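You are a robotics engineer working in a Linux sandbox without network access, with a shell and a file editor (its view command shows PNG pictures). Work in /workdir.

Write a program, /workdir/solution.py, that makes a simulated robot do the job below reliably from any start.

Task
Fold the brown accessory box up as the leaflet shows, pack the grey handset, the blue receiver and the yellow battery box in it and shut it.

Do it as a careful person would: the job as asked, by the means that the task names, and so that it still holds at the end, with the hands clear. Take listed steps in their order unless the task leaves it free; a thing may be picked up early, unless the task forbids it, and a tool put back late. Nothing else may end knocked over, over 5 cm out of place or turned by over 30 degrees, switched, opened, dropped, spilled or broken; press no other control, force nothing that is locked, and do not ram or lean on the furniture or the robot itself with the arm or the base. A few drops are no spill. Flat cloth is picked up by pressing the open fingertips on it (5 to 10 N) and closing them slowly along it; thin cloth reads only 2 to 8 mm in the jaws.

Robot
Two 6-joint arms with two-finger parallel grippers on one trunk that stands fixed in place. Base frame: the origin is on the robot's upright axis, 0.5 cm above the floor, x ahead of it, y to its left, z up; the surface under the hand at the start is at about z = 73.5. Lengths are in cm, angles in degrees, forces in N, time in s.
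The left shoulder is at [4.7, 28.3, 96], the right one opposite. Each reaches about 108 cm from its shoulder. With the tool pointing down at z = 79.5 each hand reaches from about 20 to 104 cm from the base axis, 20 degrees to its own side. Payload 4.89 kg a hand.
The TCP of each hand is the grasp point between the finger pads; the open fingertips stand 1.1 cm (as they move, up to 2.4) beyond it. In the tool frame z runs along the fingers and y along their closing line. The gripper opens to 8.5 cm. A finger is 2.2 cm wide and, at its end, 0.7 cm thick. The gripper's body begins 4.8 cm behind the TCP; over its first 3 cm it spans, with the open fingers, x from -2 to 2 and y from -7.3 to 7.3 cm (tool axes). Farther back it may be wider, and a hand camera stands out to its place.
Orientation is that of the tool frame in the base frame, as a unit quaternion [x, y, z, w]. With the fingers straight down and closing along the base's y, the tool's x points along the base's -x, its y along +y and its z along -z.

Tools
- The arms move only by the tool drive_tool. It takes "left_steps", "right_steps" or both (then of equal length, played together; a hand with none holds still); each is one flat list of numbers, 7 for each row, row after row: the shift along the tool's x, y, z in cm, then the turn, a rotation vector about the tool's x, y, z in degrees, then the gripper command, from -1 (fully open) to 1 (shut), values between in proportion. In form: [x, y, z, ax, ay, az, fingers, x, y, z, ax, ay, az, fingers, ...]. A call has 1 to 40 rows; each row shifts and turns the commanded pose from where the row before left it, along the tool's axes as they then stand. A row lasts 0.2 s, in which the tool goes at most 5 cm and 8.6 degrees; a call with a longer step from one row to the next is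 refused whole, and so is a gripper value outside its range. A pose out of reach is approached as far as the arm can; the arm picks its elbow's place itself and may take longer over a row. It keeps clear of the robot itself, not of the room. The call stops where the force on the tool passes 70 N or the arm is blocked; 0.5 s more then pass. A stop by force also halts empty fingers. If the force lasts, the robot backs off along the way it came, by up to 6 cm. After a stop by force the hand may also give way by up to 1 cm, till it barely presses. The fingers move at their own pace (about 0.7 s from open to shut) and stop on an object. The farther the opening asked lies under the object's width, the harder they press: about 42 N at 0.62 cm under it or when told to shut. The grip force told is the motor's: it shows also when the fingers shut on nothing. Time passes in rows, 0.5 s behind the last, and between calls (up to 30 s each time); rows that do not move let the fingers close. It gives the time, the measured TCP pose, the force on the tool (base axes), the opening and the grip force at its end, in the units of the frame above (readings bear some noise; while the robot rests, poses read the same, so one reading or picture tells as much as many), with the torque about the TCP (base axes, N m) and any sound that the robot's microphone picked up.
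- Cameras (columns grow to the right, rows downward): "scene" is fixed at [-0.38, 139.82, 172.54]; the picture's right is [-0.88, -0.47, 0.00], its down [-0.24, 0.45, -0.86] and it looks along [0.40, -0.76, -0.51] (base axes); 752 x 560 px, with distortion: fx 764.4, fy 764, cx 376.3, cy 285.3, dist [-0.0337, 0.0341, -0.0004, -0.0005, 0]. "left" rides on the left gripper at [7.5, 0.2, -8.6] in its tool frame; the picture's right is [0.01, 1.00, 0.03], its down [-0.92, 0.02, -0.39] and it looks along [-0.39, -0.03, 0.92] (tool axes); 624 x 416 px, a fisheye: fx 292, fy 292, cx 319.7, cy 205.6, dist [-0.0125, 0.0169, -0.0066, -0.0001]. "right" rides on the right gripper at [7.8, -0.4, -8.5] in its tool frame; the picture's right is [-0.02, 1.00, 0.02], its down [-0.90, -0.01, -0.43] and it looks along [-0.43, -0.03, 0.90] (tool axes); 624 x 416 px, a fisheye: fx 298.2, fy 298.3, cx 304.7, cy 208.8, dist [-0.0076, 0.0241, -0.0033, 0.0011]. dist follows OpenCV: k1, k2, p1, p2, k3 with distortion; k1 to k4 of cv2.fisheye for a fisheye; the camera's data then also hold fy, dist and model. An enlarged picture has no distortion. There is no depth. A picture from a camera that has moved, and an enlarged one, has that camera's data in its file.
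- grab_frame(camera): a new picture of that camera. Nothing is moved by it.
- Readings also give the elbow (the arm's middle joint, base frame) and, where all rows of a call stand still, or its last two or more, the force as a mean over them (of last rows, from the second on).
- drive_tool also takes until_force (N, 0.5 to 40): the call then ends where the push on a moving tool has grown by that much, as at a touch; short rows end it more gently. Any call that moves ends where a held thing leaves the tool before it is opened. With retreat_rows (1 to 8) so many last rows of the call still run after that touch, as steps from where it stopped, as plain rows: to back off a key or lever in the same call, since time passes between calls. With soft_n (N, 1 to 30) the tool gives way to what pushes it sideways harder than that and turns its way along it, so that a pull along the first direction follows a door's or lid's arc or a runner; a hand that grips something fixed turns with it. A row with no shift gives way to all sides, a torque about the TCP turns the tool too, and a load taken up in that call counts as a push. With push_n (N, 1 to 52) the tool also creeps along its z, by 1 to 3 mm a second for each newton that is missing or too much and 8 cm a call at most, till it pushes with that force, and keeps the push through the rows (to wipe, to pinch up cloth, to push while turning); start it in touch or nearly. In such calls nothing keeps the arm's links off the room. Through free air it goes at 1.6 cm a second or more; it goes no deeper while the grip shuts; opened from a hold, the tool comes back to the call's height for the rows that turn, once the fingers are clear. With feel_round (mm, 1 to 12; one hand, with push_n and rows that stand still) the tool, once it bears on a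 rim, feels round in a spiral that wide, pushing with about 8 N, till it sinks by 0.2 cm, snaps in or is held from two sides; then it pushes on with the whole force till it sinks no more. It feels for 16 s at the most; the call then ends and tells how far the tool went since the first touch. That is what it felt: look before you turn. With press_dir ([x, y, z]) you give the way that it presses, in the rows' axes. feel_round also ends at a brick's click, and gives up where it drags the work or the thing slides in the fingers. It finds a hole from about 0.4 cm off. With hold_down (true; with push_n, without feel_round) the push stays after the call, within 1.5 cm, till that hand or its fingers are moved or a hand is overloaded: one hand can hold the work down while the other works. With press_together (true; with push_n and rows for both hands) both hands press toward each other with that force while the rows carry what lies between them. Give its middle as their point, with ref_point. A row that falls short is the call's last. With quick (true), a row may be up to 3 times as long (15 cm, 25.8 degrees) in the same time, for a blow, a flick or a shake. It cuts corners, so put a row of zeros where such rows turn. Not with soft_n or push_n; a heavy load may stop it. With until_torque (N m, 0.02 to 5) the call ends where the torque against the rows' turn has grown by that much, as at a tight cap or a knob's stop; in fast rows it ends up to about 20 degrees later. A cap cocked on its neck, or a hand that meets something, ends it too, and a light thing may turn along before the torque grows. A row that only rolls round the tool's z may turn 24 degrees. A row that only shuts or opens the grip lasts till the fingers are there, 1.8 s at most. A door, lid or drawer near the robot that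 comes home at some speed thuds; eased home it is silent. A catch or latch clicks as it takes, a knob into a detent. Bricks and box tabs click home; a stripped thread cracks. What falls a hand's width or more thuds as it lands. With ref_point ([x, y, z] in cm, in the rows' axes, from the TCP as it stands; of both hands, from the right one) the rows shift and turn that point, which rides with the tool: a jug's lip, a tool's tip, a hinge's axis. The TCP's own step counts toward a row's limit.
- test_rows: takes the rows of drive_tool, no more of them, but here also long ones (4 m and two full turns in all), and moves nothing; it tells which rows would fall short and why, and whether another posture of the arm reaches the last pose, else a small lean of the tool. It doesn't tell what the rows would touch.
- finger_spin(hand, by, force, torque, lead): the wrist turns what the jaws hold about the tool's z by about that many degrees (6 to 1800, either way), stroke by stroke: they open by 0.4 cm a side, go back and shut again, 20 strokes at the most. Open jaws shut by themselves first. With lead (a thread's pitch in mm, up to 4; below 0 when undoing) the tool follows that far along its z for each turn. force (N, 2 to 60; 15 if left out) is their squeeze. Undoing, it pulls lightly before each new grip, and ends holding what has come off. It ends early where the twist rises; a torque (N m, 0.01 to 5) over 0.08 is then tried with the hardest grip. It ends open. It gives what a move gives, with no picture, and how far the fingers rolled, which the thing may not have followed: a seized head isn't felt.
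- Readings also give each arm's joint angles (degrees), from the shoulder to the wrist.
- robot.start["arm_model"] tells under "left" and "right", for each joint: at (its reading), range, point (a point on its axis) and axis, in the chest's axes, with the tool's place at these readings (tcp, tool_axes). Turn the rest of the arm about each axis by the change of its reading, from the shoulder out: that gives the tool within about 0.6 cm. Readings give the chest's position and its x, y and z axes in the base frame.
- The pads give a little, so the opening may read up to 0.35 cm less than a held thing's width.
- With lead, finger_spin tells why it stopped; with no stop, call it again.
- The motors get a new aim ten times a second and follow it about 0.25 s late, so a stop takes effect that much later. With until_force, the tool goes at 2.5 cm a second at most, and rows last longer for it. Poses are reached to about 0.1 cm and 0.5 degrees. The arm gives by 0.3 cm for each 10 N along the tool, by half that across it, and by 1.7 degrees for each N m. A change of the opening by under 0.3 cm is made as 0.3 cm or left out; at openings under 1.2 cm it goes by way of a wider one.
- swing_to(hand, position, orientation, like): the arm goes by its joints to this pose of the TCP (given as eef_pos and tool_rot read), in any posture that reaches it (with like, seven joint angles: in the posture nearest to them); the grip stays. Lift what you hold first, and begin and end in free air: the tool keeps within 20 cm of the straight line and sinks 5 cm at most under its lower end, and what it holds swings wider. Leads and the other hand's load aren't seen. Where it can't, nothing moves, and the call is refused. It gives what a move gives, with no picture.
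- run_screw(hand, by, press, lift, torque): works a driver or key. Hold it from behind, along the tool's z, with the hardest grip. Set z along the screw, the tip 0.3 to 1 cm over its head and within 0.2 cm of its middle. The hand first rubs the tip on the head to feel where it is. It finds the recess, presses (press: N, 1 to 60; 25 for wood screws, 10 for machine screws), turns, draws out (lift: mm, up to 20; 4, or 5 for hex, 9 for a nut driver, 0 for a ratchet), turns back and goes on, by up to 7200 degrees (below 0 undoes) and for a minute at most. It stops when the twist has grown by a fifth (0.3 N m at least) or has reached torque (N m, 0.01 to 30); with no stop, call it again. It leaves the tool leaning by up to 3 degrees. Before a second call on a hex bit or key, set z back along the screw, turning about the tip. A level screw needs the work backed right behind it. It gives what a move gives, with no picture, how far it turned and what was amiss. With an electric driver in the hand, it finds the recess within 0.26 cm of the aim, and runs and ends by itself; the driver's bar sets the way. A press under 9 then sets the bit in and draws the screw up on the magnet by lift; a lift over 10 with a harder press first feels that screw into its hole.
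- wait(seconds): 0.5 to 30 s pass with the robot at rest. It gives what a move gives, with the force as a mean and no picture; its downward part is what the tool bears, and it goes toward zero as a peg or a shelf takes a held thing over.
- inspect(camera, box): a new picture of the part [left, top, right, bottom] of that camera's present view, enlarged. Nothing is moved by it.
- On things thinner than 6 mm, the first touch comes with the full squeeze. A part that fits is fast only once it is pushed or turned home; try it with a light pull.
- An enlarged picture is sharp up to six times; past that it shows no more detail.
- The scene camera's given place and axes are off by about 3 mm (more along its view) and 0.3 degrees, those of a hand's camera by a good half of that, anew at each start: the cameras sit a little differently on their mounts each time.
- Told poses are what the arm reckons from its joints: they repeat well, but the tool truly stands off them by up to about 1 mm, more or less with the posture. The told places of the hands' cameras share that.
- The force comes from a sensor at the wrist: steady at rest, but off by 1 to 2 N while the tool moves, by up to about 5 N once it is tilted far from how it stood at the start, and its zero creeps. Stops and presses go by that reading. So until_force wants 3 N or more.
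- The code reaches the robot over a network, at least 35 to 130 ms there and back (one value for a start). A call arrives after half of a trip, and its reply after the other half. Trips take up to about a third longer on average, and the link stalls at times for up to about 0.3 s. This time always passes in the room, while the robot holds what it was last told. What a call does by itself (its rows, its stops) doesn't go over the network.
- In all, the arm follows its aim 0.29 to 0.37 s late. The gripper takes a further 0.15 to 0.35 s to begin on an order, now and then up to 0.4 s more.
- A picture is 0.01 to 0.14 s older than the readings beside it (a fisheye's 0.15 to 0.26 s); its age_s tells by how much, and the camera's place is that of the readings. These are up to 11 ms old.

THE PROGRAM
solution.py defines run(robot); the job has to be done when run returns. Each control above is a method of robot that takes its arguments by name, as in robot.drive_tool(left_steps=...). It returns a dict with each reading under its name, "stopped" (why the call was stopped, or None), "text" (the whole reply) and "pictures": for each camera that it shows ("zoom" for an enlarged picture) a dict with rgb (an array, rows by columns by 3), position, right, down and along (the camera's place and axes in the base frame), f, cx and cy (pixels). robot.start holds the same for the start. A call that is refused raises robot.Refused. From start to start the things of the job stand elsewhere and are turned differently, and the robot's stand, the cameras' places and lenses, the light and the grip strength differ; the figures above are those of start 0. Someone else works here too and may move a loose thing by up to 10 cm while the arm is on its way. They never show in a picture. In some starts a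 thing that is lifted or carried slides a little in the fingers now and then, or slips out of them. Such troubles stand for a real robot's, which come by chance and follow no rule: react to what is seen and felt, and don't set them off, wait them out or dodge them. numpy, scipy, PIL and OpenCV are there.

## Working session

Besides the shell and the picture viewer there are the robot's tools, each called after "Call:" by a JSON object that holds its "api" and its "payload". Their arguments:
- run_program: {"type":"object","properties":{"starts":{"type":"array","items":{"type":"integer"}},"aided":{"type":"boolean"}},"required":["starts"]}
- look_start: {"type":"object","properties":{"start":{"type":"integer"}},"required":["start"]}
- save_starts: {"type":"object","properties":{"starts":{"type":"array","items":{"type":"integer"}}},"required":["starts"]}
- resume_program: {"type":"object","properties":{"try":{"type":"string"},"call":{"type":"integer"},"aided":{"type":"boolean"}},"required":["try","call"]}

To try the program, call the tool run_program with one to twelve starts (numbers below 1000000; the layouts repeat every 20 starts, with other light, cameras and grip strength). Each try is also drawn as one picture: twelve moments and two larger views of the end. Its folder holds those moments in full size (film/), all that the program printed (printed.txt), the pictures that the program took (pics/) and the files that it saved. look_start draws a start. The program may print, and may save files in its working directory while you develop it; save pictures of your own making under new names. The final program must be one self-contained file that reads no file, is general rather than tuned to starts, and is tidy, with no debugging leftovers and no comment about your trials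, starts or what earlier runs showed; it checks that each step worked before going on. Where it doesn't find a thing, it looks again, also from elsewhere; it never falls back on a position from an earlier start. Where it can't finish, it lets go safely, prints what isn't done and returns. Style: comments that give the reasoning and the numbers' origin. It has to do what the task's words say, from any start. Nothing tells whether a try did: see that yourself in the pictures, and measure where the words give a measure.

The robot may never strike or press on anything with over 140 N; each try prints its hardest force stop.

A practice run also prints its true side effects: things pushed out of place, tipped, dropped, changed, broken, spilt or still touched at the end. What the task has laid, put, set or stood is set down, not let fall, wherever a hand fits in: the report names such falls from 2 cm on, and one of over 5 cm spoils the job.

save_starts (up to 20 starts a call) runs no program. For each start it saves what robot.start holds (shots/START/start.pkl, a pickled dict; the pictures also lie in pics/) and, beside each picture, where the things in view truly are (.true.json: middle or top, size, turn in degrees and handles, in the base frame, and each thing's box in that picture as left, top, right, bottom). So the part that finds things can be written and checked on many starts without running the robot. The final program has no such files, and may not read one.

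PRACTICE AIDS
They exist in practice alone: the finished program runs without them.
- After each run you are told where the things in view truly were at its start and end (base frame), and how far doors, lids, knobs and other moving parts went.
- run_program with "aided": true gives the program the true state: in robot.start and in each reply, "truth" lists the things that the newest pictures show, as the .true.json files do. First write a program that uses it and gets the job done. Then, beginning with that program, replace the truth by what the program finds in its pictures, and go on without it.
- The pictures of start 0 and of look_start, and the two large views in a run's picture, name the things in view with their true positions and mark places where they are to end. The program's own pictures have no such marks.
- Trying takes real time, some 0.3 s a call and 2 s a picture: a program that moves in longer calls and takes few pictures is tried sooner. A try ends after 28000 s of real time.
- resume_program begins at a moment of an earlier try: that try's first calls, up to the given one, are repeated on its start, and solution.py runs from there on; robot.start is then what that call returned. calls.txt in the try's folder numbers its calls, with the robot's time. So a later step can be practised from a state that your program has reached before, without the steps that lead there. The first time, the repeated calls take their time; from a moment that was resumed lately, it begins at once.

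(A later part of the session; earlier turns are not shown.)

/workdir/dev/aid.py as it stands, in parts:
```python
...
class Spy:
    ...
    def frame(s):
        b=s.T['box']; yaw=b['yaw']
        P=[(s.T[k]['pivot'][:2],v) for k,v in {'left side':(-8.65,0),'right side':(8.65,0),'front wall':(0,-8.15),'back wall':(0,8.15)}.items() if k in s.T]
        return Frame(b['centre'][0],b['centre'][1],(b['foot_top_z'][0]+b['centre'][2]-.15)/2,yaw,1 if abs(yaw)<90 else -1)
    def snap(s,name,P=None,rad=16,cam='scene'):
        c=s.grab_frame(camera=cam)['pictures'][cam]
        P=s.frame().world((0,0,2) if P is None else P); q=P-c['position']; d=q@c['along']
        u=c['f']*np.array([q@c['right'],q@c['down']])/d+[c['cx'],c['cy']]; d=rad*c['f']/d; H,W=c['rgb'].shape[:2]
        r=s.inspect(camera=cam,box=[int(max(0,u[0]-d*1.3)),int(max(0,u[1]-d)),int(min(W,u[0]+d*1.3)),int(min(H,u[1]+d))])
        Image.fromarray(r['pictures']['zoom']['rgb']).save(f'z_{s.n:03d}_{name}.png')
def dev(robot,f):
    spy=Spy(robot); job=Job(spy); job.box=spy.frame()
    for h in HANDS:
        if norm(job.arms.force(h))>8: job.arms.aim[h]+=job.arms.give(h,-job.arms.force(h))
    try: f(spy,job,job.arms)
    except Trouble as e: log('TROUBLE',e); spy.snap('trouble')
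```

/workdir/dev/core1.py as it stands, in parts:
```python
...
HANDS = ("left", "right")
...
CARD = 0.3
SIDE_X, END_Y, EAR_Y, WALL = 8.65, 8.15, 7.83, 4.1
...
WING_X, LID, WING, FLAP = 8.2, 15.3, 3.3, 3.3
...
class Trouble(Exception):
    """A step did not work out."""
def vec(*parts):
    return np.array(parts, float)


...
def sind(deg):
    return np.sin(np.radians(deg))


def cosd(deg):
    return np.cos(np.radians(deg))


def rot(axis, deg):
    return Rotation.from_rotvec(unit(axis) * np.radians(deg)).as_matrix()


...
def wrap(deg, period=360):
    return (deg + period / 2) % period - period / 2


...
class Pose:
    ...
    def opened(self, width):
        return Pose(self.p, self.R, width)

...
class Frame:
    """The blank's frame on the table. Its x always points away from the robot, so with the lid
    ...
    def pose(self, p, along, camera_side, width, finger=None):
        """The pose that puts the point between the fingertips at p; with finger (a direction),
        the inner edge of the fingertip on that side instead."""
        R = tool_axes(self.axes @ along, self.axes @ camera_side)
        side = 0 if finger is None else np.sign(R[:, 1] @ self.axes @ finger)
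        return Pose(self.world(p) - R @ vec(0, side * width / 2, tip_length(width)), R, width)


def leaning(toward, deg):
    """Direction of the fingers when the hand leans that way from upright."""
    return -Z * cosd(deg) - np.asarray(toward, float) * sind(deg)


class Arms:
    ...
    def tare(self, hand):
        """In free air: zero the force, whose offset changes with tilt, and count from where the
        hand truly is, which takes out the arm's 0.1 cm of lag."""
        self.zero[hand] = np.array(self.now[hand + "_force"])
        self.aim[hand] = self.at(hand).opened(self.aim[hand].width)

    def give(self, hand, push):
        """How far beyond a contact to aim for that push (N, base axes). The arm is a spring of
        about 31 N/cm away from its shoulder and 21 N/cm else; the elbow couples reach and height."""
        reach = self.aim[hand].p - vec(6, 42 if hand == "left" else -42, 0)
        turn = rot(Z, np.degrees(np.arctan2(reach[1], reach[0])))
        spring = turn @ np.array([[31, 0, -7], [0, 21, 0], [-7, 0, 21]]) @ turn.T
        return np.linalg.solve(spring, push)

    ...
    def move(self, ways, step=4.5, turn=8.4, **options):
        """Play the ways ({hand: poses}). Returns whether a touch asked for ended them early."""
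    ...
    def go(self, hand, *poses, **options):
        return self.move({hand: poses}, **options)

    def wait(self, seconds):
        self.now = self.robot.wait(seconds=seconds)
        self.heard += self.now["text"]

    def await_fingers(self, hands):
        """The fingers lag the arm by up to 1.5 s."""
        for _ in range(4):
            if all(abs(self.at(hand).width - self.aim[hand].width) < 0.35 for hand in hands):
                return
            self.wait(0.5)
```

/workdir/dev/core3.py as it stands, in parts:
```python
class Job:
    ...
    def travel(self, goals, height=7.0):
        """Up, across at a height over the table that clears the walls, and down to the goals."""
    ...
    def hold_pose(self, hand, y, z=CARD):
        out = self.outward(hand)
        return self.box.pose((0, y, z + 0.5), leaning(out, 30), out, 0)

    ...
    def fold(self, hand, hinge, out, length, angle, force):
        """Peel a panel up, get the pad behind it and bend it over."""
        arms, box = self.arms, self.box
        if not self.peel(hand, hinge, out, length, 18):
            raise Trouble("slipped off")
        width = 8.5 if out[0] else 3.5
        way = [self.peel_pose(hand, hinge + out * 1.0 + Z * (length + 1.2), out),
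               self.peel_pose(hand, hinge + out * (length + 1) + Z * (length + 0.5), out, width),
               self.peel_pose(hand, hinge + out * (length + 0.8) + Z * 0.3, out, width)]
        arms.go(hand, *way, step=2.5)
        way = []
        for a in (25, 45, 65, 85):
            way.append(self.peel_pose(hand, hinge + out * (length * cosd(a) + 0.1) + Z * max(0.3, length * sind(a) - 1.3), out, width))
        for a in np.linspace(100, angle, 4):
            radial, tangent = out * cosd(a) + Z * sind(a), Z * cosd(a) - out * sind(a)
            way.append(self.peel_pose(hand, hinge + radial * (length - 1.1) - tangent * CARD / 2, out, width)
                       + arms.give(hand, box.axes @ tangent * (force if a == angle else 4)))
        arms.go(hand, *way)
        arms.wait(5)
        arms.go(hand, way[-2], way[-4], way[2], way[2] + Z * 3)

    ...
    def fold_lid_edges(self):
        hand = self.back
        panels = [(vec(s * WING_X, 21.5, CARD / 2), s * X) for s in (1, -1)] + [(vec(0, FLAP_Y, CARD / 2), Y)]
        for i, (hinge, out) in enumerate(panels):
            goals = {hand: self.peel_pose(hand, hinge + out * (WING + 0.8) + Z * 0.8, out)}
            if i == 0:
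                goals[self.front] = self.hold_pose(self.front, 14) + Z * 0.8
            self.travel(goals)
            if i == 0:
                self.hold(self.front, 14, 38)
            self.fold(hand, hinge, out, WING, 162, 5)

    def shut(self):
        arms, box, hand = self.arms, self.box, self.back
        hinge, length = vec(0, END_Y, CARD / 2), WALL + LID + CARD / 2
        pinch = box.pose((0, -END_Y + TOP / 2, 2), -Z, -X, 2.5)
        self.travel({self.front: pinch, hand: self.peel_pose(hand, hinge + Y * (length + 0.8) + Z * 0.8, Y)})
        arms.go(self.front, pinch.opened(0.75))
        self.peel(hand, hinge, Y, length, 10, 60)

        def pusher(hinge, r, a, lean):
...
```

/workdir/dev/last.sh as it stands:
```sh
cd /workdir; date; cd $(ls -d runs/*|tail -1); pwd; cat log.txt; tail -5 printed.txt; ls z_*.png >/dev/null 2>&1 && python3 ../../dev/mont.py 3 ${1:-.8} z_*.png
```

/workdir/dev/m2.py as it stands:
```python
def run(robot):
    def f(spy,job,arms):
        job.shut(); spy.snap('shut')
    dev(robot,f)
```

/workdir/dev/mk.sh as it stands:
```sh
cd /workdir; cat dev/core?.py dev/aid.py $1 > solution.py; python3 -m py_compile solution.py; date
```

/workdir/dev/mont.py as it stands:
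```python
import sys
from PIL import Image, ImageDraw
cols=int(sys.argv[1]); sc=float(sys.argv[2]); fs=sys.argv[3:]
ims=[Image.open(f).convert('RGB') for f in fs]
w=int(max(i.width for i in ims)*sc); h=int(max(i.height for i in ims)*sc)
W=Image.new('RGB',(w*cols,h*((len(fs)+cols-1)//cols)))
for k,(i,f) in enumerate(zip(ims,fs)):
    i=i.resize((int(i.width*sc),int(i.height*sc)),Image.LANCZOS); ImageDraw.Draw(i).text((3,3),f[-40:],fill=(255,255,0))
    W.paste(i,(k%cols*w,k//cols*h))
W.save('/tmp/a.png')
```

```bash
cd /workdir && sh dev/last.sh | cut -c1-200 | tail -n +6
```

```text
3 shut 221s rF[0.0 0.6 0.5] w0.95 WT89 IW92 box[66.0, -2.5, 73.7] y-3 t0
4 peel 222s lF[-0.5 10.4 5.7] w8.55 WT88 box[66.0, -2.8, 73.7] y-3 t0
5 peel 226s lF[0.2 0.2 0.5] w8.53 IW93 LID8 box[66.0, -2.5, 73.7] y-3 t0
   slip [ 0.    0.01 -0.  ] radial -0.5718465630186381
6 shut 231s lF[0.4 1.3 5.8] w0.0 BW0 FL132 box[66.0, -2.6, 73.7] y-3 t0
7 shut 232s lF[0.0 -1.2 4.8] w0.0 FL94 box[66.0, -2.5, 73.7] y-3 t0
8 shut 234s lF[0.0 -1.1 4.7] w0.0 LID9 FL93 box[66.0, -2.6, 73.7] y-3 t0
9 shut 235s lF[-0.3 -1.0 4.2] w0.0 box[66.0, -2.5, 73.7] y-3 t0
10 shut 236s lF[-0.2 -0.8 4.9] w0.0 box[66.0, -2.6, 73.7] y-3 t0
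11 shut 237s lF[0.2 -0.7 4.8] w0.0 box[66.0, -2.5, 73.7] y-3 t0
12 wait 240s lF[0.3 -0.8 4.7] w0.0 rF[0.2 -0.2 0.3] w0.95 box[66.0, -2.6, 73.7] y-3 t0
13 shut 242s lF[0.1 -1.2 5.2] w0.0 box[66.0, -2.5, 73.7] y-3 t0
14 shut 244s rF[0.1 -0.2 0.0] w2.45 WT86
15 travel 247s rF[-0.2 1.8 0.4] w0.0 
16 travel 248s rF[-0.2 1.1 0.6] w0.0 
17 shut 249s rF[-0.5 0.0 0.2] w0.0 box[66.0, -2.4, 73.7] y-3 t0
18 shut 251s lF[0.1 -0.7 4.6] w0.0 
19 shut 252s lF[-0.3 -0.8 4.4] w0.0 
20 shut 252s lF[-0.5 -0.2 3.8] w0.0 box[66.0, -2.3, 73.7] y-3 t0
21 shut 253s lF[-0.3 -0.3 3.9] w0.0 
22 shut 254s lF[-0.4 -0.2 2.5] w0.0 
23 shut 255s lF[-0.2 0.3 1.8] w0.0 
24 shut 256s lF[0.2 0.3 1.9] w0.0 
25 shut 257s lF[-0.2 0.1 1.3] w0.0 
26 shut 258s lF[-0.4 5.4 7.8] w0.0 
27 shut 259s lF[-0.3 5.6 10.1] w0.0 
28 shut 260s lF[0.3 6.0 11.4] w0.0 
29 shut 261s lF[0.6 5.4 4.1] w0.0 
30 wait 264s lF[0.8 5.7 4.3] w0.0 rF[-0.9 -4.5 -3.1] w0.0 
31 shut 266s lF[-0.3 0.4 0.2] w0.0 
32 wait 269s lF[-0.3 0.6 0.2] w0.0 rF[0.2 0.8 0.5] w0.0 
34 inspect 0s RF90 FW89
```

```bash
cd /workdir && python3 - <<'E'
s=open('dev/core3.py').read()
s=s[:s.index('    def shut(')]+'''    def raise_lid(self):
        arms, box, hand = self.arms, self.box, self.back

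        def on_wing(angle, width):
            back, lid = rot(X, angle), rot(X, angle * 1.25)
            p = vec(0, END_Y, CARD / 2) + back @ Y * WALL + lid @ vec(-WING_X, 9.5, 1.3)
            return box.pose(p, lid @ leaning(Y, 45), lid @ -Y, width)

        rim = box.axes @ vec(SIDE_X, 0, -0.45)
        self.travel({hand: on_wing(0, 3), self.front: self.hold_pose(self.front, 4, WALL + CARD / 2) + rim + Z * 1.5})
        arms.tare(self.front)
        arms.go(self.front, arms.aim[self.front] + Z * -1.05 + arms.give(self.front, -12 * Z), step=0.6)
        arms.go(hand, on_wing(0, 0))
        arms.go(hand, *[on_wing(a, 0) for a in np.linspace(0, 60, 11)])
        arms.go(hand, *[on_wing(a, 0) for a in np.linspace(54, 30, 5)])
        arms.go(hand, on_wing(30, 3))
        arms.await_fingers([hand])
        arms.go(hand, on_wing(30, 3) + Z * 10)

    def shut(self):
        arms, box, hand = self.arms, self.box, self.back
        hinge = vec(0, END_Y, CARD / 2)

        def pusher(hinge, r, a, lean):
            """the shut fingers' near edge on the lid's outer face"""
            p = hinge + r * vec(0, cosd(a), sind(a)) + CARD / 2 * vec(0, sind(a), -cosd(a))
            edge = 1.1 * vec(0, cosd(lean), -sind(lean)) * np.clip((180 - a - lean) / 20, -1, 1)
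            return box.pose(p + edge, leaning(Y, lean), -Y, 0)

        stop = box.pose((0, -END_Y - CARD / 2 - 1.1 * cosd(35), 3.2), leaning(-Y, 35), -Y, 0)
        self.travel({self.front: stop + box.axes @ -Y, hand: pusher(hinge, 23, 15, 55)}, 17)
        arms.move({self.front: [stop], hand: [pusher(hinge, 17.5, 18, 55)]})
        for a in (35, 50, 65, 80, 95):
            arms.go(hand, pusher(hinge, 17.5, a, 55))
        for a, r, lean in ((110, 12.5, 50), (122, 12, 45), (135, 11.8, 45), (150, 12, 45), (160, 12.3, 45), (168, 12.6, 45), (174, 12.8, 45), (180, 13, 45)):
            arms.go(hand, pusher(hinge + Z * WALL, r, a, lean))
        top = arms.aim[hand]
        for f in (5, 10, 20):
            arms.go(hand, top + arms.give(hand, -f * Z))
        arms.wait(3)
        arms.go(hand, top + Z * 8)
        arms.wait(3)
'''
open('dev/core3.py','w').write(s)
E
sed -i 's/job.shut();/job.raise_lid(); job.box=spy.frame(); job.shut();/' dev/m2.py; sh dev/mk.sh dev/m2.py
```

```text
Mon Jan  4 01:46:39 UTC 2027
```

Call:
{"api": "resume_program", "payload": {"try": "021_start0", "call": 99, "aided": true}}

```text
start 0: the program ran to its end; ended at 246 s after 22 calls; force stops 1, the hardest at 102 N; side effects: rk box front is still touched; rk box back is still touched; picture: runs/024_start0/film.png
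truly, at the start (base frame, cm): brown accessory box middle [72.9, -0.5, 73.7], turned -6.0 degrees; grey handset middle [77.3, -34.2, 74.5], turned 153.0 degrees; brown accessory box inside top [72.9, -0.4, 73.8], turned -6.0 degrees; blue receiver middle [63.0, -35.9, 74.8], turned -40.0 degrees; yellow battery box middle [67.3, 46.1, 74.3], turned -159.0 degrees; brown accessory box left lid wing middle [65.3, 20.6, 73.7], turned to 0.0 degrees (shut 90.0, open 0.0); brown accessory box left back ear middle [63.3, 10.7, 73.7], turned to 0.0 degrees (shut 90.0, open 0.0); brown accessory box lid middle [75.0, 19.3, 73.7], turned to 0.0 degrees (shut 90.0, open 0.0); brown accessory box lid flap middle [76.0, 28.5, 73.7], turned to 0.0 degrees (shut 90.0, open 0.0); brown accessory box back wall middle [74.0, 9.6, 73.7], turned to -0.0 degrees (shut 90.0, open 0.0); brown accessory box right lid wing middle [84.7, 18.5, 73.7], turned to 0.0 degrees (shut 90.0, open 0.0); brown accessory box left side middle [62.2, 0.6, 73.7], turned to 0.0 degrees (shut 90.0, open 0.0); brown accessory box right back ear middle [84.6, 8.4, 73.7], turned to 0.0 degrees (shut 90.0, open 0.0); brown accessory box left front ear middle [61.2, -9.7, 73.7], turned to -0.0 degrees (shut 90.0, open 0.0); brown accessory box inner wall middle [71.3, -15.4, 73.7], turned to 0.0 degrees (shut 90.0, open 0.0); brown accessory box wall top middle [71.6, -13.1, 73.7], turned to 0.0 degrees (shut 90.0, open 0.0)
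truly, at the end (base frame, cm): brown accessory box middle [66.4, -4.6, 80.0], turned -6.0 degrees; brown accessory box inside top [66.4, -4.6, 80.2], turned -6.0 degrees; blue receiver middle [63.0, -35.9, 74.8], turned -40.0 degrees; yellow battery box middle [67.3, 46.1, 74.3], turned -159.0 degrees; brown accessory box wall top middle [65.5, -12.6, 76.5], turned to 89.3 degrees (shut 90.0, open 0.0); brown accessory box back wall middle [66.8, -1.1, 87.6], turned to 90.7 degrees (shut 90.0, open 0.0); brown accessory box front wall middle [65.7, -11.3, 74.9], turned to 90.6 degrees (shut 90.0, open 0.0); brown accessory box inner wall middle [65.7, -10.8, 75.5], turned to 89.6 degrees (shut 90.0, open 0.0); brown accessory box right back ear middle [73.1, -2.1, 87.2], turned to 93.5 degrees (shut 90.0, open 0.0); brown accessory box left back ear middle [60.5, -0.7, 87.2], turned to 93.5 degrees (shut 90.0, open 0.0); brown accessory box lid middle [65.9, -9.2, 92.9], turned to 6.0 degrees (shut 90.0, open 0.0); brown accessory box right side middle [74.8, -7.2, 81.3], turned to 89.7 degrees (shut 90.0, open 0.0); brown accessory box left side middle [57.6, -5.2, 81.3], turned to 89.0 degrees (shut 90.0, open 0.0); brown accessory box right lid wing middle [73.9, -11.1, 91.8], turned to 91.3 degrees (shut 90.0, open 0.0); brown accessory box left lid wing middle [57.6, -9.3, 91.8], turned to 89.8 degrees (shut 90.0, open 0.0); brown accessory box lid flap middle [65.1, -16.4, 95.6], turned to 93.4 degrees (shut 90.0, open 0.0)
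truly, parts that move: brown accessory box left lid wing turns from 90 (shut) to 0 (open) degrees: 0 at the start, 0 to 93.9 on the way, 89.8 at the end; brown accessory box left back ear turns from 90 (shut) to 0 (open) degrees: 0 at the start, 0 to 119.8 on the way, 93.5 at the end; brown accessory box lid turns from 90 (shut) to 0 (open) degrees: 0 at the start, -0.1 to 17.2 on the way, 6 at the end; brown accessory box lid flap turns from 90 (shut) to 0 (open) degrees: 0 at the start, 0 to 93.4 on the way, 93.4 at the end; brown accessory box back wall turns from 90 (shut) to 0 (open) degrees: -0 at the start, -0.1 to 91.9 on the way, 90.7 at the end; brown accessory box right lid wing turns from 90 (shut) to 0 (open) degrees: 0 at the start, 0 to 91.3 on the way, 91.3 at the end; brown accessory box left side turns from 90 (shut) to 0 (open) degrees: 0 at the start, 0 to 89.2 on the way, 89 at the end; brown accessory box right back ear turns from 90 (shut) to 0 (open) degrees: 0 at the start, 0 to 119.8 on the way, 93.5 at the end
```

```bash
cd /workdir && sh dev/last.sh | cut -c1-200 | tail -n +4
```

```text
1 travel 217s lF[0.1 -0.9 4.3] w2.95 rF[-0.4 1.5 0.7] w0.0 BW0 box[66.0, -3.0, 73.7] y-3 t0
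2 travel 219s lF[0.0 -1.3 4.5] w2.95 rF[-0.1 0.7 0.6] w0.0 
3 raise_lid 220s rF[-1.2 2.0 15.9] w0.0 
4 raise_lid 222s lF[-2.4 -1.2 4.2] w0.33 LID0 LW90
5 raise_lid 225s lF[-2.6 3.4 0.0] w0.28 BW58 LID17 box[66.0, -3.1, 73.7] y-3 t0
6 raise_lid 227s lF[-2.1 -0.5 1.1] w0.33 RS90 BW29 LID8 box[66.1, -3.2, 73.7] y-3 t0
7 raise_lid 228s lF[-0.3 -0.2 1.4] w3.0 BW18 LID3
8 raise_lid 230s lF[0.0 -0.2 0.7] w3.0 
9 travel 233s lF[0.2 -1.4 4.8] w0.0 rF[0.2 1.4 0.9] w0.0 box[66.0, -3.2, 73.7] y-3 t0
10 travel 235s lF[-0.3 -1.1 5.6] w0.0 rF[-0.4 1.0 0.9] w0.0 
11 shut 237s lF[-0.1 -1.1 4.9] w0.0 rF[-0.1 0.9 0.9] w0.0 box[66.0, -3.0, 73.7] y-3 t0
12 shut 238s lF[0.0 -0.8 4.4] w0.0 BW29 LID6 box[66.0, -3.0, 73.8] y-3 t1
13 shut 239s lF[0.1 -0.6 4.6] w0.0 BW34 LID7 box[66.0, -2.7, 74.7] y-3 t7
14 shut 240s lF[0.3 -0.6 5.0] w0.0 BW35 box[66.1, -2.3, 76.1] y-3 t17
15 shut 241s lF[0.2 -0.3 4.8] w0.0 BW36 box[66.1, -2.3, 78.0] y-3 t30
16 shut 242s lF[0.3 0.0 5.5] w0.0 WT89 LID6 box[66.1, -2.8, 80.6] y-3 t46
17 shut 243s lF[0.0 1.3 6.5] w0.0 LB89 RB89 BW79 LID4 box[66.1, -2.8, 80.2] y-3 t44
18 shut 244s lF[1.0 18.1 19.5] w0.0 LB93 RB93 BW91 LID6 box[66.1, -3.6, 80.0] y-4 t46
19 shut 245s lF[0.3 42.8 49.4] w0.0 LB120 RB120 BW92 box[66.3, -4.5, 79.9] y-6 t50
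20 shut 246s lF[1.0 1.4 7.3] w0.0 LB98 RB98 BW91 box[66.4, -4.7, 80.0] y-7 t51 stops so far: 1, the hardest at 102 N
stopped in row 1 (left hand): the force on the tool passed its limit at 102 N (the readings are from after the stop); the commanded pose is now the measured one
TROUBLE a move was cut short: stopped in row 1 (left hand): the force on the tool passed its limit at 102 N (the readings are from after the stop); the commanded pose is now the measured one
21 grab_frame 0s LB96 RB96
22 inspect 0s LB94 RB94 FW91 box[66.4, -4.6, 80.0] y-6 t51
```

```bash
cd /workdir && python3 - <<'E'
s=open('dev/core3.py').read()
s=s.replace("self.hold_pose(self.front, 4, WALL","self.hold_pose(self.front, -2, WALL")
a=s.index("        stop = box.pose("); b=s.index("        for a, r, lean in")
s=s[:a]+'''        self.travel({hand: pusher(hinge, 23, 13, 55)}, 12)
        arms.go(hand, pusher(hinge, 17.5, 15, 55))
        for a in (35, 50, 65, 80, 95):
            arms.go(hand, pusher(hinge, 17.5, a, 55))
        for a in (110, 125):
            arms.go(hand, pusher(hinge + Z * WALL, 13, a, 50))
        arms.wait(4)
        arms.go(hand, *[pusher(hinge, 17, a, 55) for a in (100, 85, 70, 60)])
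        edge = box.pose(vec(0, -END_Y - CARD / 2, WALL + CARD) - 0.6 * vec(0, cosd(30), sind(30)), leaning(-Y, 30), -Y, 0)
        self.travel({self.front: edge + Z})
        arms.tare(self.front)
        arms.go(self.front, edge, edge + arms.give(self.front, box.axes @ vec(0, 2, -15)), step=0.6)
        arms.go(hand, *[pusher(hinge, 17, a, 55) for a in (70, 85, 100)])
'''+s[b:]
s=s.replace("arms.go(hand, pusher(hinge + Z * WALL, r, a, lean))","if arms.go(hand, pusher(hinge + Z * WALL, r, a, lean), until_force=12): raise Trouble('jam')")
open('dev/core3.py','w').write(s)
E
sh dev/mk.sh dev/m2.py
```

```text
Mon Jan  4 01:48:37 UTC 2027
```

Call:
{"api": "resume_program", "payload": {"try": "021_start0", "call": 99, "aided": true}}

```text
start 0: the program ran to its end; ended at 266 s after 33 calls; force stops 0; side effects: rk box front is still touched; rk box roll is still touched; rk box lid is still touched; picture: runs/025_start0/film.png
truly, at the start (base frame, cm): brown accessory box middle [72.9, -0.5, 73.7], turned -6.0 degrees; grey handset middle [77.3, -34.2, 74.5], turned 153.0 degrees; brown accessory box inside top [72.9, -0.4, 73.8], turned -6.0 degrees; blue receiver middle [63.0, -35.9, 74.8], turned -40.0 degrees; yellow battery box middle [67.3, 46.1, 74.3], turned -159.0 degrees; brown accessory box left lid wing middle [65.3, 20.6, 73.7], turned to 0.0 degrees (shut 90.0, open 0.0); brown accessory box left back ear middle [63.3, 10.7, 73.7], turned to 0.0 degrees (shut 90.0, open 0.0); brown accessory box lid middle [75.0, 19.3, 73.7], turned to 0.0 degrees (shut 90.0, open 0.0); brown accessory box lid flap middle [76.0, 28.5, 73.7], turned to 0.0 degrees (shut 90.0, open 0.0); brown accessory box back wall middle [74.0, 9.6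, 73.7], turned to -0.0 degrees (shut 90.0, open 0.0); brown accessory box right lid wing middle [84.7, 18.5, 73.7], turned to 0.0 degrees (shut 90.0, open 0.0); brown accessory box left side middle [62.2, 0.6, 73.7], turned to 0.0 degrees (shut 90.0, open 0.0); brown accessory box right back ear middle [84.6, 8.4, 73.7], turned to 0.0 degrees (shut 90.0, open 0.0); brown accessory box left front ear middle [61.2, -9.7, 73.7], turned to -0.0 degrees (shut 90.0, open 0.0); brown accessory box inner wall middle [71.3, -15.4, 73.7], turned to 0.0 degrees (shut 90.0, open 0.0); brown accessory box wall top middle [71.6, -13.1, 73.7], turned to 0.0 degrees (shut 90.0, open 0.0)
truly, at the end (base frame, cm): brown accessory box middle [65.9, -3.2, 73.7], turned -2.0 degrees; blue receiver middle [63.0, -35.9, 74.8], turned -40.0 degrees; yellow battery box middle [67.3, 46.1, 74.3], turned -159.0 degrees; brown accessory box wall top middle [65.6, -11.0, 77.8], turned to 89.4 degrees (shut 90.0, open 0.0); brown accessory box lid flap middle [65.6, -10.3, 79.4], turned to 93.4 degrees (shut 90.0, open 0.0); brown accessory box front wall middle [65.6, -11.4, 75.7], turned to 89.3 degrees (shut 90.0, open 0.0); brown accessory box inner wall middle [65.6, -10.6, 75.8], turned to 89.6 degrees (shut 90.0, open 0.0); brown accessory box lid middle [65.9, -2.6, 79.4], turned to 77.3 degrees (shut 90.0, open 0.0); brown accessory box right lid wing middle [74.0, -3.4, 77.9], turned to 91.3 degrees (shut 90.0, open 0.0); brown accessory box left lid wing middle [57.7, -2.8, 77.9], turned to 90.1 degrees (shut 90.0, open 0.0); brown accessory box right side middle [74.5, -3.5, 75.7], turned to 89.4 degrees (shut 90.0, open 0.0); brown accessory box left side middle [57.2, -2.9,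 75.7], turned to 89.2 degrees (shut 90.0, open 0.0); brown accessory box back wall middle [66.2, 5.0, 75.7], turned to 90.6 degrees (shut 90.0, open 0.0); brown accessory box right back ear middle [72.5, 4.4, 75.7], turned to 90.0 degrees (shut 90.0, open 0.0); brown accessory box left back ear middle [59.8, 4.9, 75.7], turned to 90.0 degrees (shut 90.0, open 0.0); box leaflet middle [99.3, 4.5, 86.8], turned -98.0 degrees
truly, parts that move: brown accessory box left lid wing turns from 90 (shut) to 0 (open) degrees: 0 at the start, 0 to 93.9 on the way, 90.1 at the end; brown accessory box left back ear turns from 90 (shut) to 0 (open) degrees: 0 at the start, 0 to 90.1 on the way, 90 at the end; brown accessory box lid turns from 90 (shut) to 0 (open) degrees: 0 at the start, -0.1 to 77.3 on the way, 77.3 at the end; brown accessory box lid flap turns from 90 (shut) to 0 (open) degrees: 0 at the start, 0 to 93.4 on the way, 93.4 at the end; brown accessory box back wall turns from 90 (shut) to 0 (open) degrees: -0 at the start, -0.1 to 90.6 on the way, 90.6 at the end; brown accessory box right lid wing turns from 90 (shut) to 0 (open) degrees: 0 at the start, 0 to 91.3 on the way, 91.3 at the end; brown accessory box left side turns from 90 (shut) to 0 (open) degrees: 0 at the start, 0 to 89.2 on the way, 89.2 at the end; brown accessory box right back ear turns from 90 (shut) to 0 (open) degrees: 0 at the start, 0 to 90.1 on the way, 90 at the end
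```

```bash
cd /workdir && sh dev/last.sh | cut -c1-200 | tail -n +12
```

```text
9 travel 232s lF[-0.1 -1.5 5.1] w0.0 
10 travel 233s lF[0.2 -1.5 5.3] w0.0 
11 shut 234s lF[0.0 -0.8 5.0] w0.0 
12 shut 236s lF[0.3 -1.0 4.4] w0.0 BW29 LID7
13 shut 237s lF[0.2 -0.8 4.0] w0.0 BW41 LID11
14 shut 238s lF[-0.6 -0.2 4.3] w0.0 BW54 LID15
15 shut 239s lF[0.0 -0.1 4.1] w0.0 LB88 RB88 BW68 LID17
16 shut 240s lF[-0.2 -0.2 4.6] w0.0 LB89 RB89 BW83 LID16
17 shut 241s lF[0.3 0.1 5.5] w0.0 LB90 RB90 BW91 LID20
18 shut 242s lF[-0.1 0.5 4.9] w0.0 LID35 box[66.0, -3.1, 73.7] y-3 t0
19 wait 246s lF[-0.1 0.1 5.5] w0.0 rF[0.4 0.3 13.9] w0.0 
20 shut 248s lF[-0.3 -1.3 4.8] w0.0 LB87 RB87 BW47 LID17
21 travel 249s rF[0.1 1.3 0.4] w0.0 BW48 box[65.8, -3.2, 73.7] y-2 t0
22 travel 250s rF[-0.1 1.2 0.7] w0.0 BW47
23 shut 252s rF[-2.0 1.0 18.5] w0.0 
24 shut 254s lF[0.0 -0.4 5.0] w0.0 LB89 RB89 BW82 LID24
25 shut 256s lF[0.0 0.0 4.9] w0.0 BW86 LID26
26 shut 258s lF[-0.4 0.3 4.6] w0.0 LB90 RB90 BW91 LID32 box[65.9, -3.2, 73.7] y-2 t0
27 shut 260s lF[-0.5 1.0 5.0] w0.0 LID44 box[65.9, -3.2, 73.8] y-2 t1
28 shut 262s lF[0.4 0.5 5.4] w0.0 LID60 box[65.9, -3.2, 73.7] y-2 t0
29 shut 264s lF[-0.1 0.0 5.4] w0.0 LID70
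30 shut 265s lF[-0.9 2.5 8.4] w0.0 LID77
31 shut 266s lF[-0.2 0.7 7.0] w0.0 WT89 stopped in row 1 (left hand): the force on the tool changed by as much as was asked; the commanded pose now lies on the row's line, as far along as the tool got
TROUBLE jam
33 inspect 0s FW89
```

```bash
cd /workdir && python3 - <<'E'
s=open('dev/core3.py').read()
s=s.replace('''            raise Trouble("slipped off")
''','''            raise Trouble("slipped off")
        self.crease(hand, hinge, out, length, angle, force)

    def crease(self, hand, hinge, out, length, angle, force):
        arms, box = self.arms, self.box
''')
s=s.replace("self.fold(hand, hinge, out, WING, 162, 5)","self.fold(hand, hinge, out, WING, 165 if i < 2 else 172, 5)")
open('dev/core3.py','w').write(s)
E
sed -i 's/job.raise_lid();/job.crease(job.back,vec(0, FLAP_Y, CARD \/ 2), Y,FLAP,172,5); job.raise_lid();/' dev/m2.py; sh dev/mk.sh dev/m2.py
```

```text
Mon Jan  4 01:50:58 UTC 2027
```

Call:
{"api": "resume_program", "payload": {"try": "021_start0", "call": 99, "aided": true}}

```text
start 0: the program ran to its end; ended at 288 s after 44 calls; force stops 0; side effects: rk box front is still touched; rk box roll is still touched; rk box lid is still touched; picture: runs/026_start0/film.png
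truly, at the start (base frame, cm): brown accessory box middle [72.9, -0.5, 73.7], turned -6.0 degrees; grey handset middle [77.3, -34.2, 74.5], turned 153.0 degrees; brown accessory box inside top [72.9, -0.4, 73.8], turned -6.0 degrees; blue receiver middle [63.0, -35.9, 74.8], turned -40.0 degrees; yellow battery box middle [67.3, 46.1, 74.3], turned -159.0 degrees; brown accessory box left lid wing middle [65.3, 20.6, 73.7], turned to 0.0 degrees (shut 90.0, open 0.0); brown accessory box left back ear middle [63.3, 10.7, 73.7], turned to 0.0 degrees (shut 90.0, open 0.0); brown accessory box lid middle [75.0, 19.3, 73.7], turned to 0.0 degrees (shut 90.0, open 0.0); brown accessory box lid flap middle [76.0, 28.5, 73.7], turned to 0.0 degrees (shut 90.0, open 0.0); brown accessory box back wall middle [74.0, 9.6, 73.7], turned to -0.0 degrees (shut 90.0, open 0.0); brown accessory box right lid wing middle [84.7, 18.5, 73.7], turned to 0.0 degrees (shut 90.0, open 0.0); brown accessory box left side middle [62.2, 0.6, 73.7], turned to 0.0 degrees (shut 90.0, open 0.0); brown accessory box right back ear middle [84.6, 8.4, 73.7], turned to 0.0 degrees (shut 90.0, open 0.0); brown accessory box left front ear middle [61.2, -9.7, 73.7], turned to -0.0 degrees (shut 90.0, open 0.0); brown accessory box inner wall middle [71.3, -15.4, 73.7], turned to 0.0 degrees (shut 90.0, open 0.0); brown accessory box wall top middle [71.6, -13.1, 73.7], turned to 0.0 degrees (shut 90.0, open 0.0)
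truly, at the end (base frame, cm): brown accessory box middle [66.0, -3.1, 73.7], turned -3.0 degrees; blue receiver middle [63.0, -35.9, 74.8], turned -40.0 degrees; yellow battery box middle [67.3, 46.1, 74.3], turned -159.0 degrees; brown accessory box wall top middle [65.7, -11.0, 77.8], turned to 89.5 degrees (shut 90.0, open 0.0); brown accessory box front wall middle [65.6, -11.3, 75.7], turned to 89.3 degrees (shut 90.0, open 0.0); brown accessory box inner wall middle [65.7, -10.6, 75.8], turned to 89.5 degrees (shut 90.0, open 0.0); brown accessory box lid flap middle [66.2, 0.2, 90.3], turned to 102.4 degrees (shut 90.0, open 0.0); brown accessory box lid middle [66.4, 4.4, 84.1], turned to 57.1 degrees (shut 90.0, open 0.0); brown accessory box right lid wing middle [74.5, 2.5, 83.8], turned to 91.2 degrees (shut 90.0, open 0.0); brown accessory box right side middle [74.7, -3.5, 75.7], turned to 89.3 degrees (shut 90.0, open 0.0); brown accessory box left lid wing middle [58.1, 3.3, 83.8], turned to 90.0 degrees (shut 90.0, open 0.0); brown accessory box left side middle [57.4, -2.7, 75.7], turned to 89.3 degrees (shut 90.0, open 0.0); brown accessory box right back ear middle [72.8, 4.5, 75.7], turned to 87.0 degrees (shut 90.0, open 0.0); brown accessory box left back ear middle [60.1, 5.1, 75.7], turned to 86.7 degrees (shut 90.0, open 0.0); brown accessory box back wall middle [66.5, 6.2, 75.4], turned to 55.4 degrees (shut 90.0, open 0.0); box leaflet middle [99.3, 4.5, 86.8], turned -98.0 degrees
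truly, parts that move: brown accessory box left lid wing turns from 90 (shut) to 0 (open) degrees: 0 at the start, 0 to 93.9 on the way, 90 at the end; brown accessory box left back ear turns from 90 (shut) to 0 (open) degrees: 0 at the start, 0 to 90.1 on the way, 86.7 at the end; brown accessory box lid turns from 90 (shut) to 0 (open) degrees: 0 at the start, -0.1 to 92.5 on the way, 57.1 at the end; brown accessory box lid flap turns from 90 (shut) to 0 (open) degrees: 0 at the start, 0 to 172 on the way, 102.4 at the end; brown accessory box back wall turns from 90 (shut) to 0 (open) degrees: -0 at the start, -0.1 to 90.6 on the way, 55.4 at the end; brown accessory box right lid wing turns from 90 (shut) to 0 (open) degrees: 0 at the start, 0 to 91.3 on the way, 91.2 at the end; brown accessory box left side turns from 90 (shut) to 0 (open) degrees: 0 at the start, 0 to 89.3 on the way, 89.3 at the end; brown accessory box right back ear turns from 90 (shut) to 0 (open) degrees: 0 at the start, 0 to 90.1 on the way, 87 at the end
```

```bash
cd /workdir && sh dev/last.sh | cut -c1-200 | sed -n '5,7p;34,$p'
```

```text
2 crease 218s lF[0.0 3.4 8.0] w3.6 FL172
3 wait 224s lF[0.0 3.4 8.0] w3.6 rF[-0.1 0.6 40.3] w0.0 
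4 crease 225s lF[-0.2 0.0 0.8] w3.52 FL103
31 shut 270s lF[-0.3 0.7 4.9] w0.0 LID45 box[66.0, -3.1, 73.8] y-3 t1
32 shut 272s lF[0.5 0.4 5.1] w0.0 LID60 box[66.0, -3.1, 73.7] y-3 t0
33 shut 273s lF[-0.4 0.0 4.9] w0.0 LID70
34 shut 275s lF[-0.3 0.0 5.2] w0.0 LID78
35 shut 276s lF[-0.3 -0.1 5.5] w0.0 LID84
36 shut 277s lF[0.3 -0.8 5.5] w0.0 LID90
37 shut 278s lF[0.1 -1.3 5.4] w0.0 LID91
38 shut 279s lF[0.5 -1.0 6.4] w0.0 LID92
39 shut 280s lF[-0.1 -3.4 16.6] w0.0 
40 wait 283s lF[-0.1 -3.1 16.5] w0.0 rF[0.5 0.4 17.8] w0.0 BW90 LID93 FL103
41 shut 285s lF[-0.3 -0.7 3.9] w0.0 LB87 RB87 BW55 LID57 FL102
42 wait 288s lF[0.0 -0.8 4.2] w0.0 rF[-0.5 0.2 18.4] w0.0 
44 inspect 0s FW89
```

```bash
cd /workdir
python3 - <<'E'
import json
for l in open('runs/026_start0/truth.jsonl'):
    d=json.loads(l)
    for t in d['r']['truth']:
        if 'brown' not in t['name']: print(t)
    break
s=open('dev/core3.py').read()
s=s.replace("165 if i < 2 else 172, 5)","165 if i < 2 else 100, 5)")
s=s.replace("        arms.wait(5)\n","        if angle > 120:\n            arms.wait(5)\n")
a=s.index("        for a in (35, 50, 65, 80, 95):")
s=s[:a]+'''        arms.go(hand, *[pusher(hinge, 17.5, a, 55) for a in (35, 50, 65, 80, 95)], *[pusher(hinge + Z * WALL, 13, a, 50) for a in (110, 125)], step=2.5)
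        arms.wait(4)
        arms.go(hand, *[pusher(hinge, 17, a, 55) for a in (100, 85, 70, 50)])

    def tuck(self):
        arms, box, hand = self.arms, self.box, self.back
        hinge = vec(0, END_Y, CARD / 2 + WALL)

        def on_lid(a, r):
            return hinge + rot(X, a) @ vec(0, r, -CARD / 2)

        def upper(p, lean):
            return box.pose(p, leaning(Y, lean), -X, 8.5, finger=-Y)

        def clamp(a):
            low = vec(0, END_Y + CARD / 2 + 0.1, 3.5)
            p = min((on_lid(a, r) for r in np.arange(6, 9, 0.02)), key=lambda p: abs(norm(p - low) - 8.5))
            return upper(p, np.degrees(np.arcsin((p[2] - low[2]) / 8.5)))

        def on_flap(a, flap, r=1.9):
            p = hinge + rot(X, a) @ Y * LID + rot(X, a + flap) @ vec(0, r, -CARD / 2)
            return box.pose(p - 1.1 * vec(0, cosd(40), sind(40)), leaning(-Y, 40), -Y, 0)

        stop = box.pose(vec(0, -END_Y - CARD / 2, 3.6) - 1.1 * vec(0, cosd(40), sind(40)), leaning(-Y, 40), -Y, 0)
        self.travel({self.front: stop + box.axes @ -Y})
        arms.move({self.front: [stop], hand: [upper((0, 21, 14), 52), upper((0, 16, 10), 52)]})
        arms.await_fingers([hand])
        arms.go(hand, upper((0, 9, 11.3), 52), upper(on_lid(115, 7.8), 52))
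        for a in (135, 150, 163):
            if arms.go(hand, clamp(a), until_force=12): raise Trouble('jam')
        arms.go(self.front, stop + box.axes @ vec(0, -3, 0), stop + box.axes @ vec(0, -3, 5))
        for f in (50, 70, 88, 103):
            arms.go(self.front, on_flap(163, f))
        for a, f in ((166, 102), (169, 101)):
            arms.move({hand: [clamp(a)], self.front: [on_flap(a, f, 1.9 - (a - 163) / 12)]})
        arms.go(hand, clamp(172))
        arms.go(self.front, arms.aim[self.front] + box.axes @ vec(0, -4, 0))
        for a in (176, 180, 182):
            arms.go(hand, clamp(a))
        arms.wait(5)
        arms.go(hand, clamp(180) + box.axes @ vec(0, 1, 0), clamp(180) + box.axes @ vec(0, 1, 8), step=1)
        for _ in range(4): arms.wait(5)

    def pack(self, name, x, y, yaw):
        arms, box = self.arms, self.box
        span, height, across, spot = {"handset": (4.0, 1.9, 0, (-1.2, 3.8)), "receiver": (4.2, 2.5, 0, (-1.8, -2.7)), "battery": (5.2, 1.6, 90, (5.4, -2.2))}[name]
        hand = "left" if y > 0 else "right"
        grip = Frame(x, y, box.origin[2], wrap(yaw + across + 90, 180)).pose((0, 0, 0.4), -Z, -X, span)
        self.travel({hand: grip.opened(span + 2)})
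        arms.tare(hand)
        arms.go(hand, grip.opened(span - 0.3), grip.opened(span - 0.3))
        place = box.pose((*spot, 0.4 + CARD), -Z, -X, span).opened(span - 0.3)
        self.travel({hand: place}, 5.6)
        arms.go(hand, place.opened(span + 0.6))
        arms.await_fingers([hand])
        arms.go(hand, place.opened(span + 0.6) + Z * 7, place.opened(span + 0.6) + Z * 7 + Y * (25 if hand == "left" else -25))
'''
open('dev/core3.py','w').write(s)
open('dev/m2.py','w').write('''def run(robot):
    def f(spy,job,arms):
        job.fold_lid_edges()
        arms.move({h:[arms.aim[h]+Z*8] for h in HANDS})
        for n,p in (('handset',(77.3,-34.2,153)),('receiver',(63,-35.9,-40)),('battery',(67.3,46.1,-159))):
            job.box=spy.frame(); job.pack(n,*p)
        spy.snap('packed')
        job.raise_lid(); job.box=spy.frame(); job.shut(); job.box=spy.frame(); job.tuck(); spy.snap('shut')
    dev(robot,f)
''')
E
sh dev/mk.sh dev/m2.py; sed -n 69,73p runs/021_start0/calls.txt
```

```text
{'name': 'blue receiver', 'centre': [63.0, -35.9, 74.8], 'size': [4.2, 9.5, 2.5], 'yaw': -40.0, 'tilt': 0, 'foot_top_z': [73.5, 76.0]}
{'name': 'yellow battery box', 'centre': [67.3, 46.1, 74.3], 'size': [2.6, 5.2, 1.6], 'yaw': -159.0, 'tilt': 0, 'foot_top_z': [73.5, 75.1]}
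{'name': 'box leaflet', 'centre': [99.3, 4.5, 86.8], 'size': [42.0, 19.3, 26.5], 'yaw': -98.0, 'tilt': 0, 'foot_top_z': [73.5, 100.1]}
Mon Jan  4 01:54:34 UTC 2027
69 148.2 s drive_tool
70 150.1 s drive_tool
71 150.1 s grab_frame
72 150.2 s inspect
73 153.9 s drive_tool
```

Call:
{"api": "resume_program", "payload": {"try": "021_start0", "call": 70, "aided": true}}

```text
start 0: the program ran to its end; ended at 342 s after 93 calls; force stops 0; side effects: none; picture: runs/027_start0/film.png
truly, at the start (base frame, cm): brown accessory box middle [72.9, -0.5, 73.7], turned -6.0 degrees; grey handset middle [77.3, -34.2, 74.5], turned 153.0 degrees; brown accessory box inside top [72.9, -0.4, 73.8], turned -6.0 degrees; blue receiver middle [63.0, -35.9, 74.8], turned -40.0 degrees; yellow battery box middle [67.3, 46.1, 74.3], turned -159.0 degrees; brown accessory box left lid wing middle [65.3, 20.6, 73.7], turned to 0.0 degrees (shut 90.0, open 0.0); brown accessory box left back ear middle [63.3, 10.7, 73.7], turned to 0.0 degrees (shut 90.0, open 0.0); brown accessory box lid middle [75.0, 19.3, 73.7], turned to 0.0 degrees (shut 90.0, open 0.0); brown accessory box lid flap middle [76.0, 28.5, 73.7], turned to 0.0 degrees (shut 90.0, open 0.0); brown accessory box back wall middle [74.0, 9.6, 73.7], turned to -0.0 degrees (shut 90.0, open 0.0); brown accessory box right lid wing middle [84.7, 18.5, 73.7], turned to 0.0 degrees (shut 90.0, open 0.0); brown accessory box left side middle [62.2, 0.6, 73.7], turned to 0.0 degrees (shut 90.0, open 0.0); brown accessory box right back ear middle [84.6, 8.4, 73.7], turned to 0.0 degrees (shut 90.0, open 0.0); brown accessory box left front ear middle [61.2, -9.7, 73.7], turned to -0.0 degrees (shut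 90.0, open 0.0); brown accessory box inner wall middle [71.3, -15.4, 73.7], turned to 0.0 degrees (shut 90.0, open 0.0); brown accessory box wall top middle [71.6, -13.1, 73.7], turned to 0.0 degrees (shut 90.0, open 0.0)
truly, at the end (base frame, cm): brown accessory box middle [65.8, -3.0, 73.7], turned -3.0 degrees; blue receiver middle [63.9, -30.2, 74.8], turned -45.0 degrees; brown accessory box wall top middle [65.4, -10.9, 77.8], turned to 89.5 degrees (shut 90.0, open 0.0); brown accessory box lid flap middle [65.4, -10.0, 79.3], turned to 85.8 degrees (shut 90.0, open 0.0); brown accessory box front wall middle [65.4, -11.2, 75.7], turned to 89.2 degrees (shut 90.0, open 0.0); brown accessory box inner wall middle [65.4, -10.5, 75.8], turned to 89.5 degrees (shut 90.0, open 0.0); brown accessory box lid middle [65.9, -2.1, 79.3], turned to 82.6 degrees (shut 90.0, open 0.0); brown accessory box right front ear middle [71.5, -11.2, 75.8], turned to 89.5 degrees (shut 90.0, open 0.0); brown accessory box back wall middle [66.3, 5.3, 75.7], turned to 85.6 degrees (shut 90.0, open 0.0); brown accessory box right back ear middle [72.6, 4.5, 75.8], turned to 89.1 degrees (shut 90.0, open 0.0); brown accessory box right lid wing middle [74.0, -3.1, 77.9], turned to 90.6 degrees (shut 90.0, open 0.0); brown accessory box left back ear middle [59.9, 5.2, 75.7], turned to 89.1 degrees (shut 90.0, open 0.0); brown accessory box left lid wing middle [57.6, -2.2, 77.9], turned to 89.9 degrees (shut 90.0, open 0.0); brown accessory box right side middle [74.5, -3.5, 75.7], turned to 89.0 degrees (shut 90.0, open 0.0); brown accessory box left side middle [57.1, -2.5, 75.7], turned to 89.2 degrees (shut 90.0, open 0.0); box leaflet middle [99.3, 4.5, 86.8], turned -98.0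 degrees
truly, parts that move: brown accessory box left lid wing turns from 90 (shut) to 0 (open) degrees: 0 at the start, 0 to 161.6 on the way, 89.9 at the end; brown accessory box left back ear turns from 90 (shut) to 0 (open) degrees: 0 at the start, 0 to 90.1 on the way, 89.1 at the end; brown accessory box lid turns from 90 (shut) to 0 (open) degrees: 0 at the start, -0.1 to 82.8 on the way, 82.6 at the end; brown accessory box lid flap turns from 90 (shut) to 0 (open) degrees: 0 at the start, 0 to 93.3 on the way, 85.8 at the end; brown accessory box back wall turns from 90 (shut) to 0 (open) degrees: -0 at the start, -0.3 to 90.6 on the way, 85.6 at the end; brown accessory box right lid wing turns from 90 (shut) to 0 (open) degrees: 0 at the start, 0 to 158.1 on the way, 90.6 at the end; brown accessory box left side turns from 90 (shut) to 0 (open) degrees: 0 at the start, 0 to 89.2 on the way, 89.2 at the end; brown accessory box right back ear turns from 90 (shut) to 0 (open) degrees: 0 at the start, 0 to 90.1 on the way, 89.1 at the end
```

```bash
cd /workdir && sh dev/last.sh | cut -c1-200 | tail -n +31
```

```text
25 crease 207s lF[1.6 4.7 1.8] w3.6 FL93
26 crease 209s lF[-0.2 -0.1 0.4] w3.55 FL47
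27 f 210s lF[-0.3 0.1 0.2] w3.55 rF[0.5 0.9 0.0] w0.0 BW0 box[66.0, -3.0, 73.7] y-3 t0
28 travel 213s rF[0.5 0.9 0.1] w6.05 
29 travel 214s rF[-0.1 0.0 0.8] w6.05 
30 pack 216s rF[-0.2 0.0 0.6] w4.0 
31 travel 219s rF[0.2 0.4 -0.2] w4.0 
32 travel 220s rF[-0.5 -0.7 3.4] w4.0 
33 pack 221s rF[0.2 0.3 -0.1] w4.65 
34 pack 224s rF[0.4 0.0 0.3] w4.6 
35 travel 227s rF[0.4 0.5 0.2] w6.2 
36 travel 229s rF[0.1 0.1 0.7] w6.2 
37 pack 231s rF[0.3 -0.3 1.7] w4.2 
38 travel 233s rF[0.7 -0.1 0.2] w3.92  stopped in row 6 (right hand): the held thing left the tool; the commanded pose is now the measured one
39 travel 236s lF[0.1 0.1 0.8] w3.55 rF[0.2 -0.1 0.1] w3.92 
40 travel 237s rF[-0.2 -0.1 0.7] w3.92 
41 pack 238s rF[0.1 -0.1 0.6] w4.85 
42 pack 241s rF[0.2 -0.1 0.6] w4.85 
43 travel 243s lF[0.0 -0.4 0.7] w7.25 
44 travel 244s lF[0.0 0.1 1.0] w7.25 
45 pack 245s lF[0.1 0.2 0.8] w5.2 
46 travel 249s lF[0.1 0.8 0.5] w5.2 
47 travel 250s lF[-0.4 0.9 2.8] w5.2 
48 pack 251s lF[0.2 0.3 0.7] w5.8 
49 pack 254s lF[0.5 0.0 0.6] w5.8 
52 travel 258s lF[0.3 -0.9 4.4] w3.0 rF[-0.5 1.1 0.0] w0.0 
53 travel 260s lF[-0.2 -1.0 4.4] w3.0 rF[-0.4 1.1 0.4] w0.0 
54 raise_lid 261s rF[-1.8 2.2 15.3] w0.0 
55 raise_lid 263s lF[-1.0 -0.1 4.3] w0.28 LW90
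56 raise_lid 266s lF[-1.3 2.6 -1.6] w0.28 LID18 box[65.9, -3.0, 73.8] y-3 t1
57 raise_lid 268s lF[-1.7 0.1 2.2] w0.33 BW29 LID8 box[66.0, -3.1, 73.7] y-3 t0
58 raise_lid 269s lF[-0.2 0.0 1.4] w3.0 BW18 LID3
59 raise_lid 270s lF[-0.3 0.2 0.9] w3.0 
60 travel 272s lF[0.0 -1.3 5.2] w0.0 
61 travel 274s lF[0.0 -1.2 5.2] w0.0 
62 shut 276s lF[-0.1 -0.9 5.0] w0.0 
63 shut 279s lF[0.0 1.1 5.0] w0.0 RB90 BW91 LID35 FL45
64 wait 284s lF[0.0 0.0 5.2] w0.0 rF[0.2 0.5 15.7] w0.0 
65 shut 286s lF[0.1 -1.3 5.0] w0.0 RB87 LID16
66 travel 288s rF[0.2 0.9 0.4] w0.0 box[65.7, -3.2, 73.7] y-4 t0
67 travel 289s rF[-0.1 1.6 0.7] w0.0 
68 tuck 292s lF[0.0 -0.9 4.8] w8.53 rF[-0.2 0.8 0.6] w0.0 BW46 box[65.7, -2.9, 73.7] y-4 t0
69 tuck 294s lF[0.1 -0.8 4.7] w8.53 LB90 RB90 BW90 LID27 box[65.7, -2.9, 73.7] y-3 t0
70 tuck 296s lF[-0.8 1.2 5.6] w8.53 BW91 LID44
71 tuck 297s lF[0.2 0.6 4.8] w8.53 LID59
72 tuck 298s lF[-0.9 -0.3 4.1] w8.53 LID72
73 tuck 300s rF[0.2 1.2 0.2] w0.0 
74 tuck 301s rF[-0.6 0.9 0.5] w0.0 BW90 LID73 FL54 box[65.7, -2.8, 73.7] y-3 t0
75 tuck 302s rF[-0.9 -1.1 1.5] w0.0 LB89 RB89 BW89 LID74 FL64
76 tuck 302s rF[-0.6 -2.4 1.3] w0.0 FL80
77 tuck 303s rF[-1.5 -3.4 1.6] w0.0 BW88 LID75 FL92
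78 tuck 304s lF[-0.8 4.7 3.9] w8.55 rF[-0.3 -3.4 1.2] w0.0 BW89 LID76 FL91
79 tuck 305s lF[-0.6 3.7 4.5] w8.55 rF[-0.1 -1.8 1.0] w0.0 LB90 RB90 LID79
80 tuck 306s lF[-1.3 5.7 10.8] w8.6 BW90 box[65.8, -2.8, 73.7] y-3 t0
81 tuck 307s rF[0.0 1.3 0.8] w0.0 BW89 box[65.8, -2.9, 73.7] y-3 t0
82 tuck 308s lF[-3.3 4.3 18.3] w8.68 LB89 RB89 BW86 LID82 FL87
83 tuck 309s lF[-0.1 0.9 3.5] w8.6 LID83 FL86 box[65.8, -3.0, 73.7] y-3 t0 stopped in row 1 (left hand): the held thing left the tool; the commanded pose is now the measured one
84 tuck 310s lF[-1.7 -2.8 29.9] w8.6 rF[-0.3 1.6 0.7] w0.0 
85 tuck 311s lF[-2.0 -4.6 33.8] w8.55 
86 wait 316s lF[-2.4 -4.8 34.2] w8.55 rF[-0.3 1.3 0.3] w0.0 BW85 RW91
87 tuck 319s lF[-0.1 0.2 0.6] w8.53 BW86
88 wait 325s lF[-0.2 0.2 0.5] w8.53 rF[-0.5 1.2 0.5] w0.0 
89 wait 330s lF[0.0 0.0 0.6] w8.53 rF[-0.1 1.3 0.3] w0.0 
90 wait 336s lF[0.0 0.2 0.7] w8.53 rF[-0.5 1.2 0.4] w0.0 
91 wait 341s lF[-0.1 0.1 0.5] w8.53 rF[-0.6 1.1 0.3] w0.0 
```

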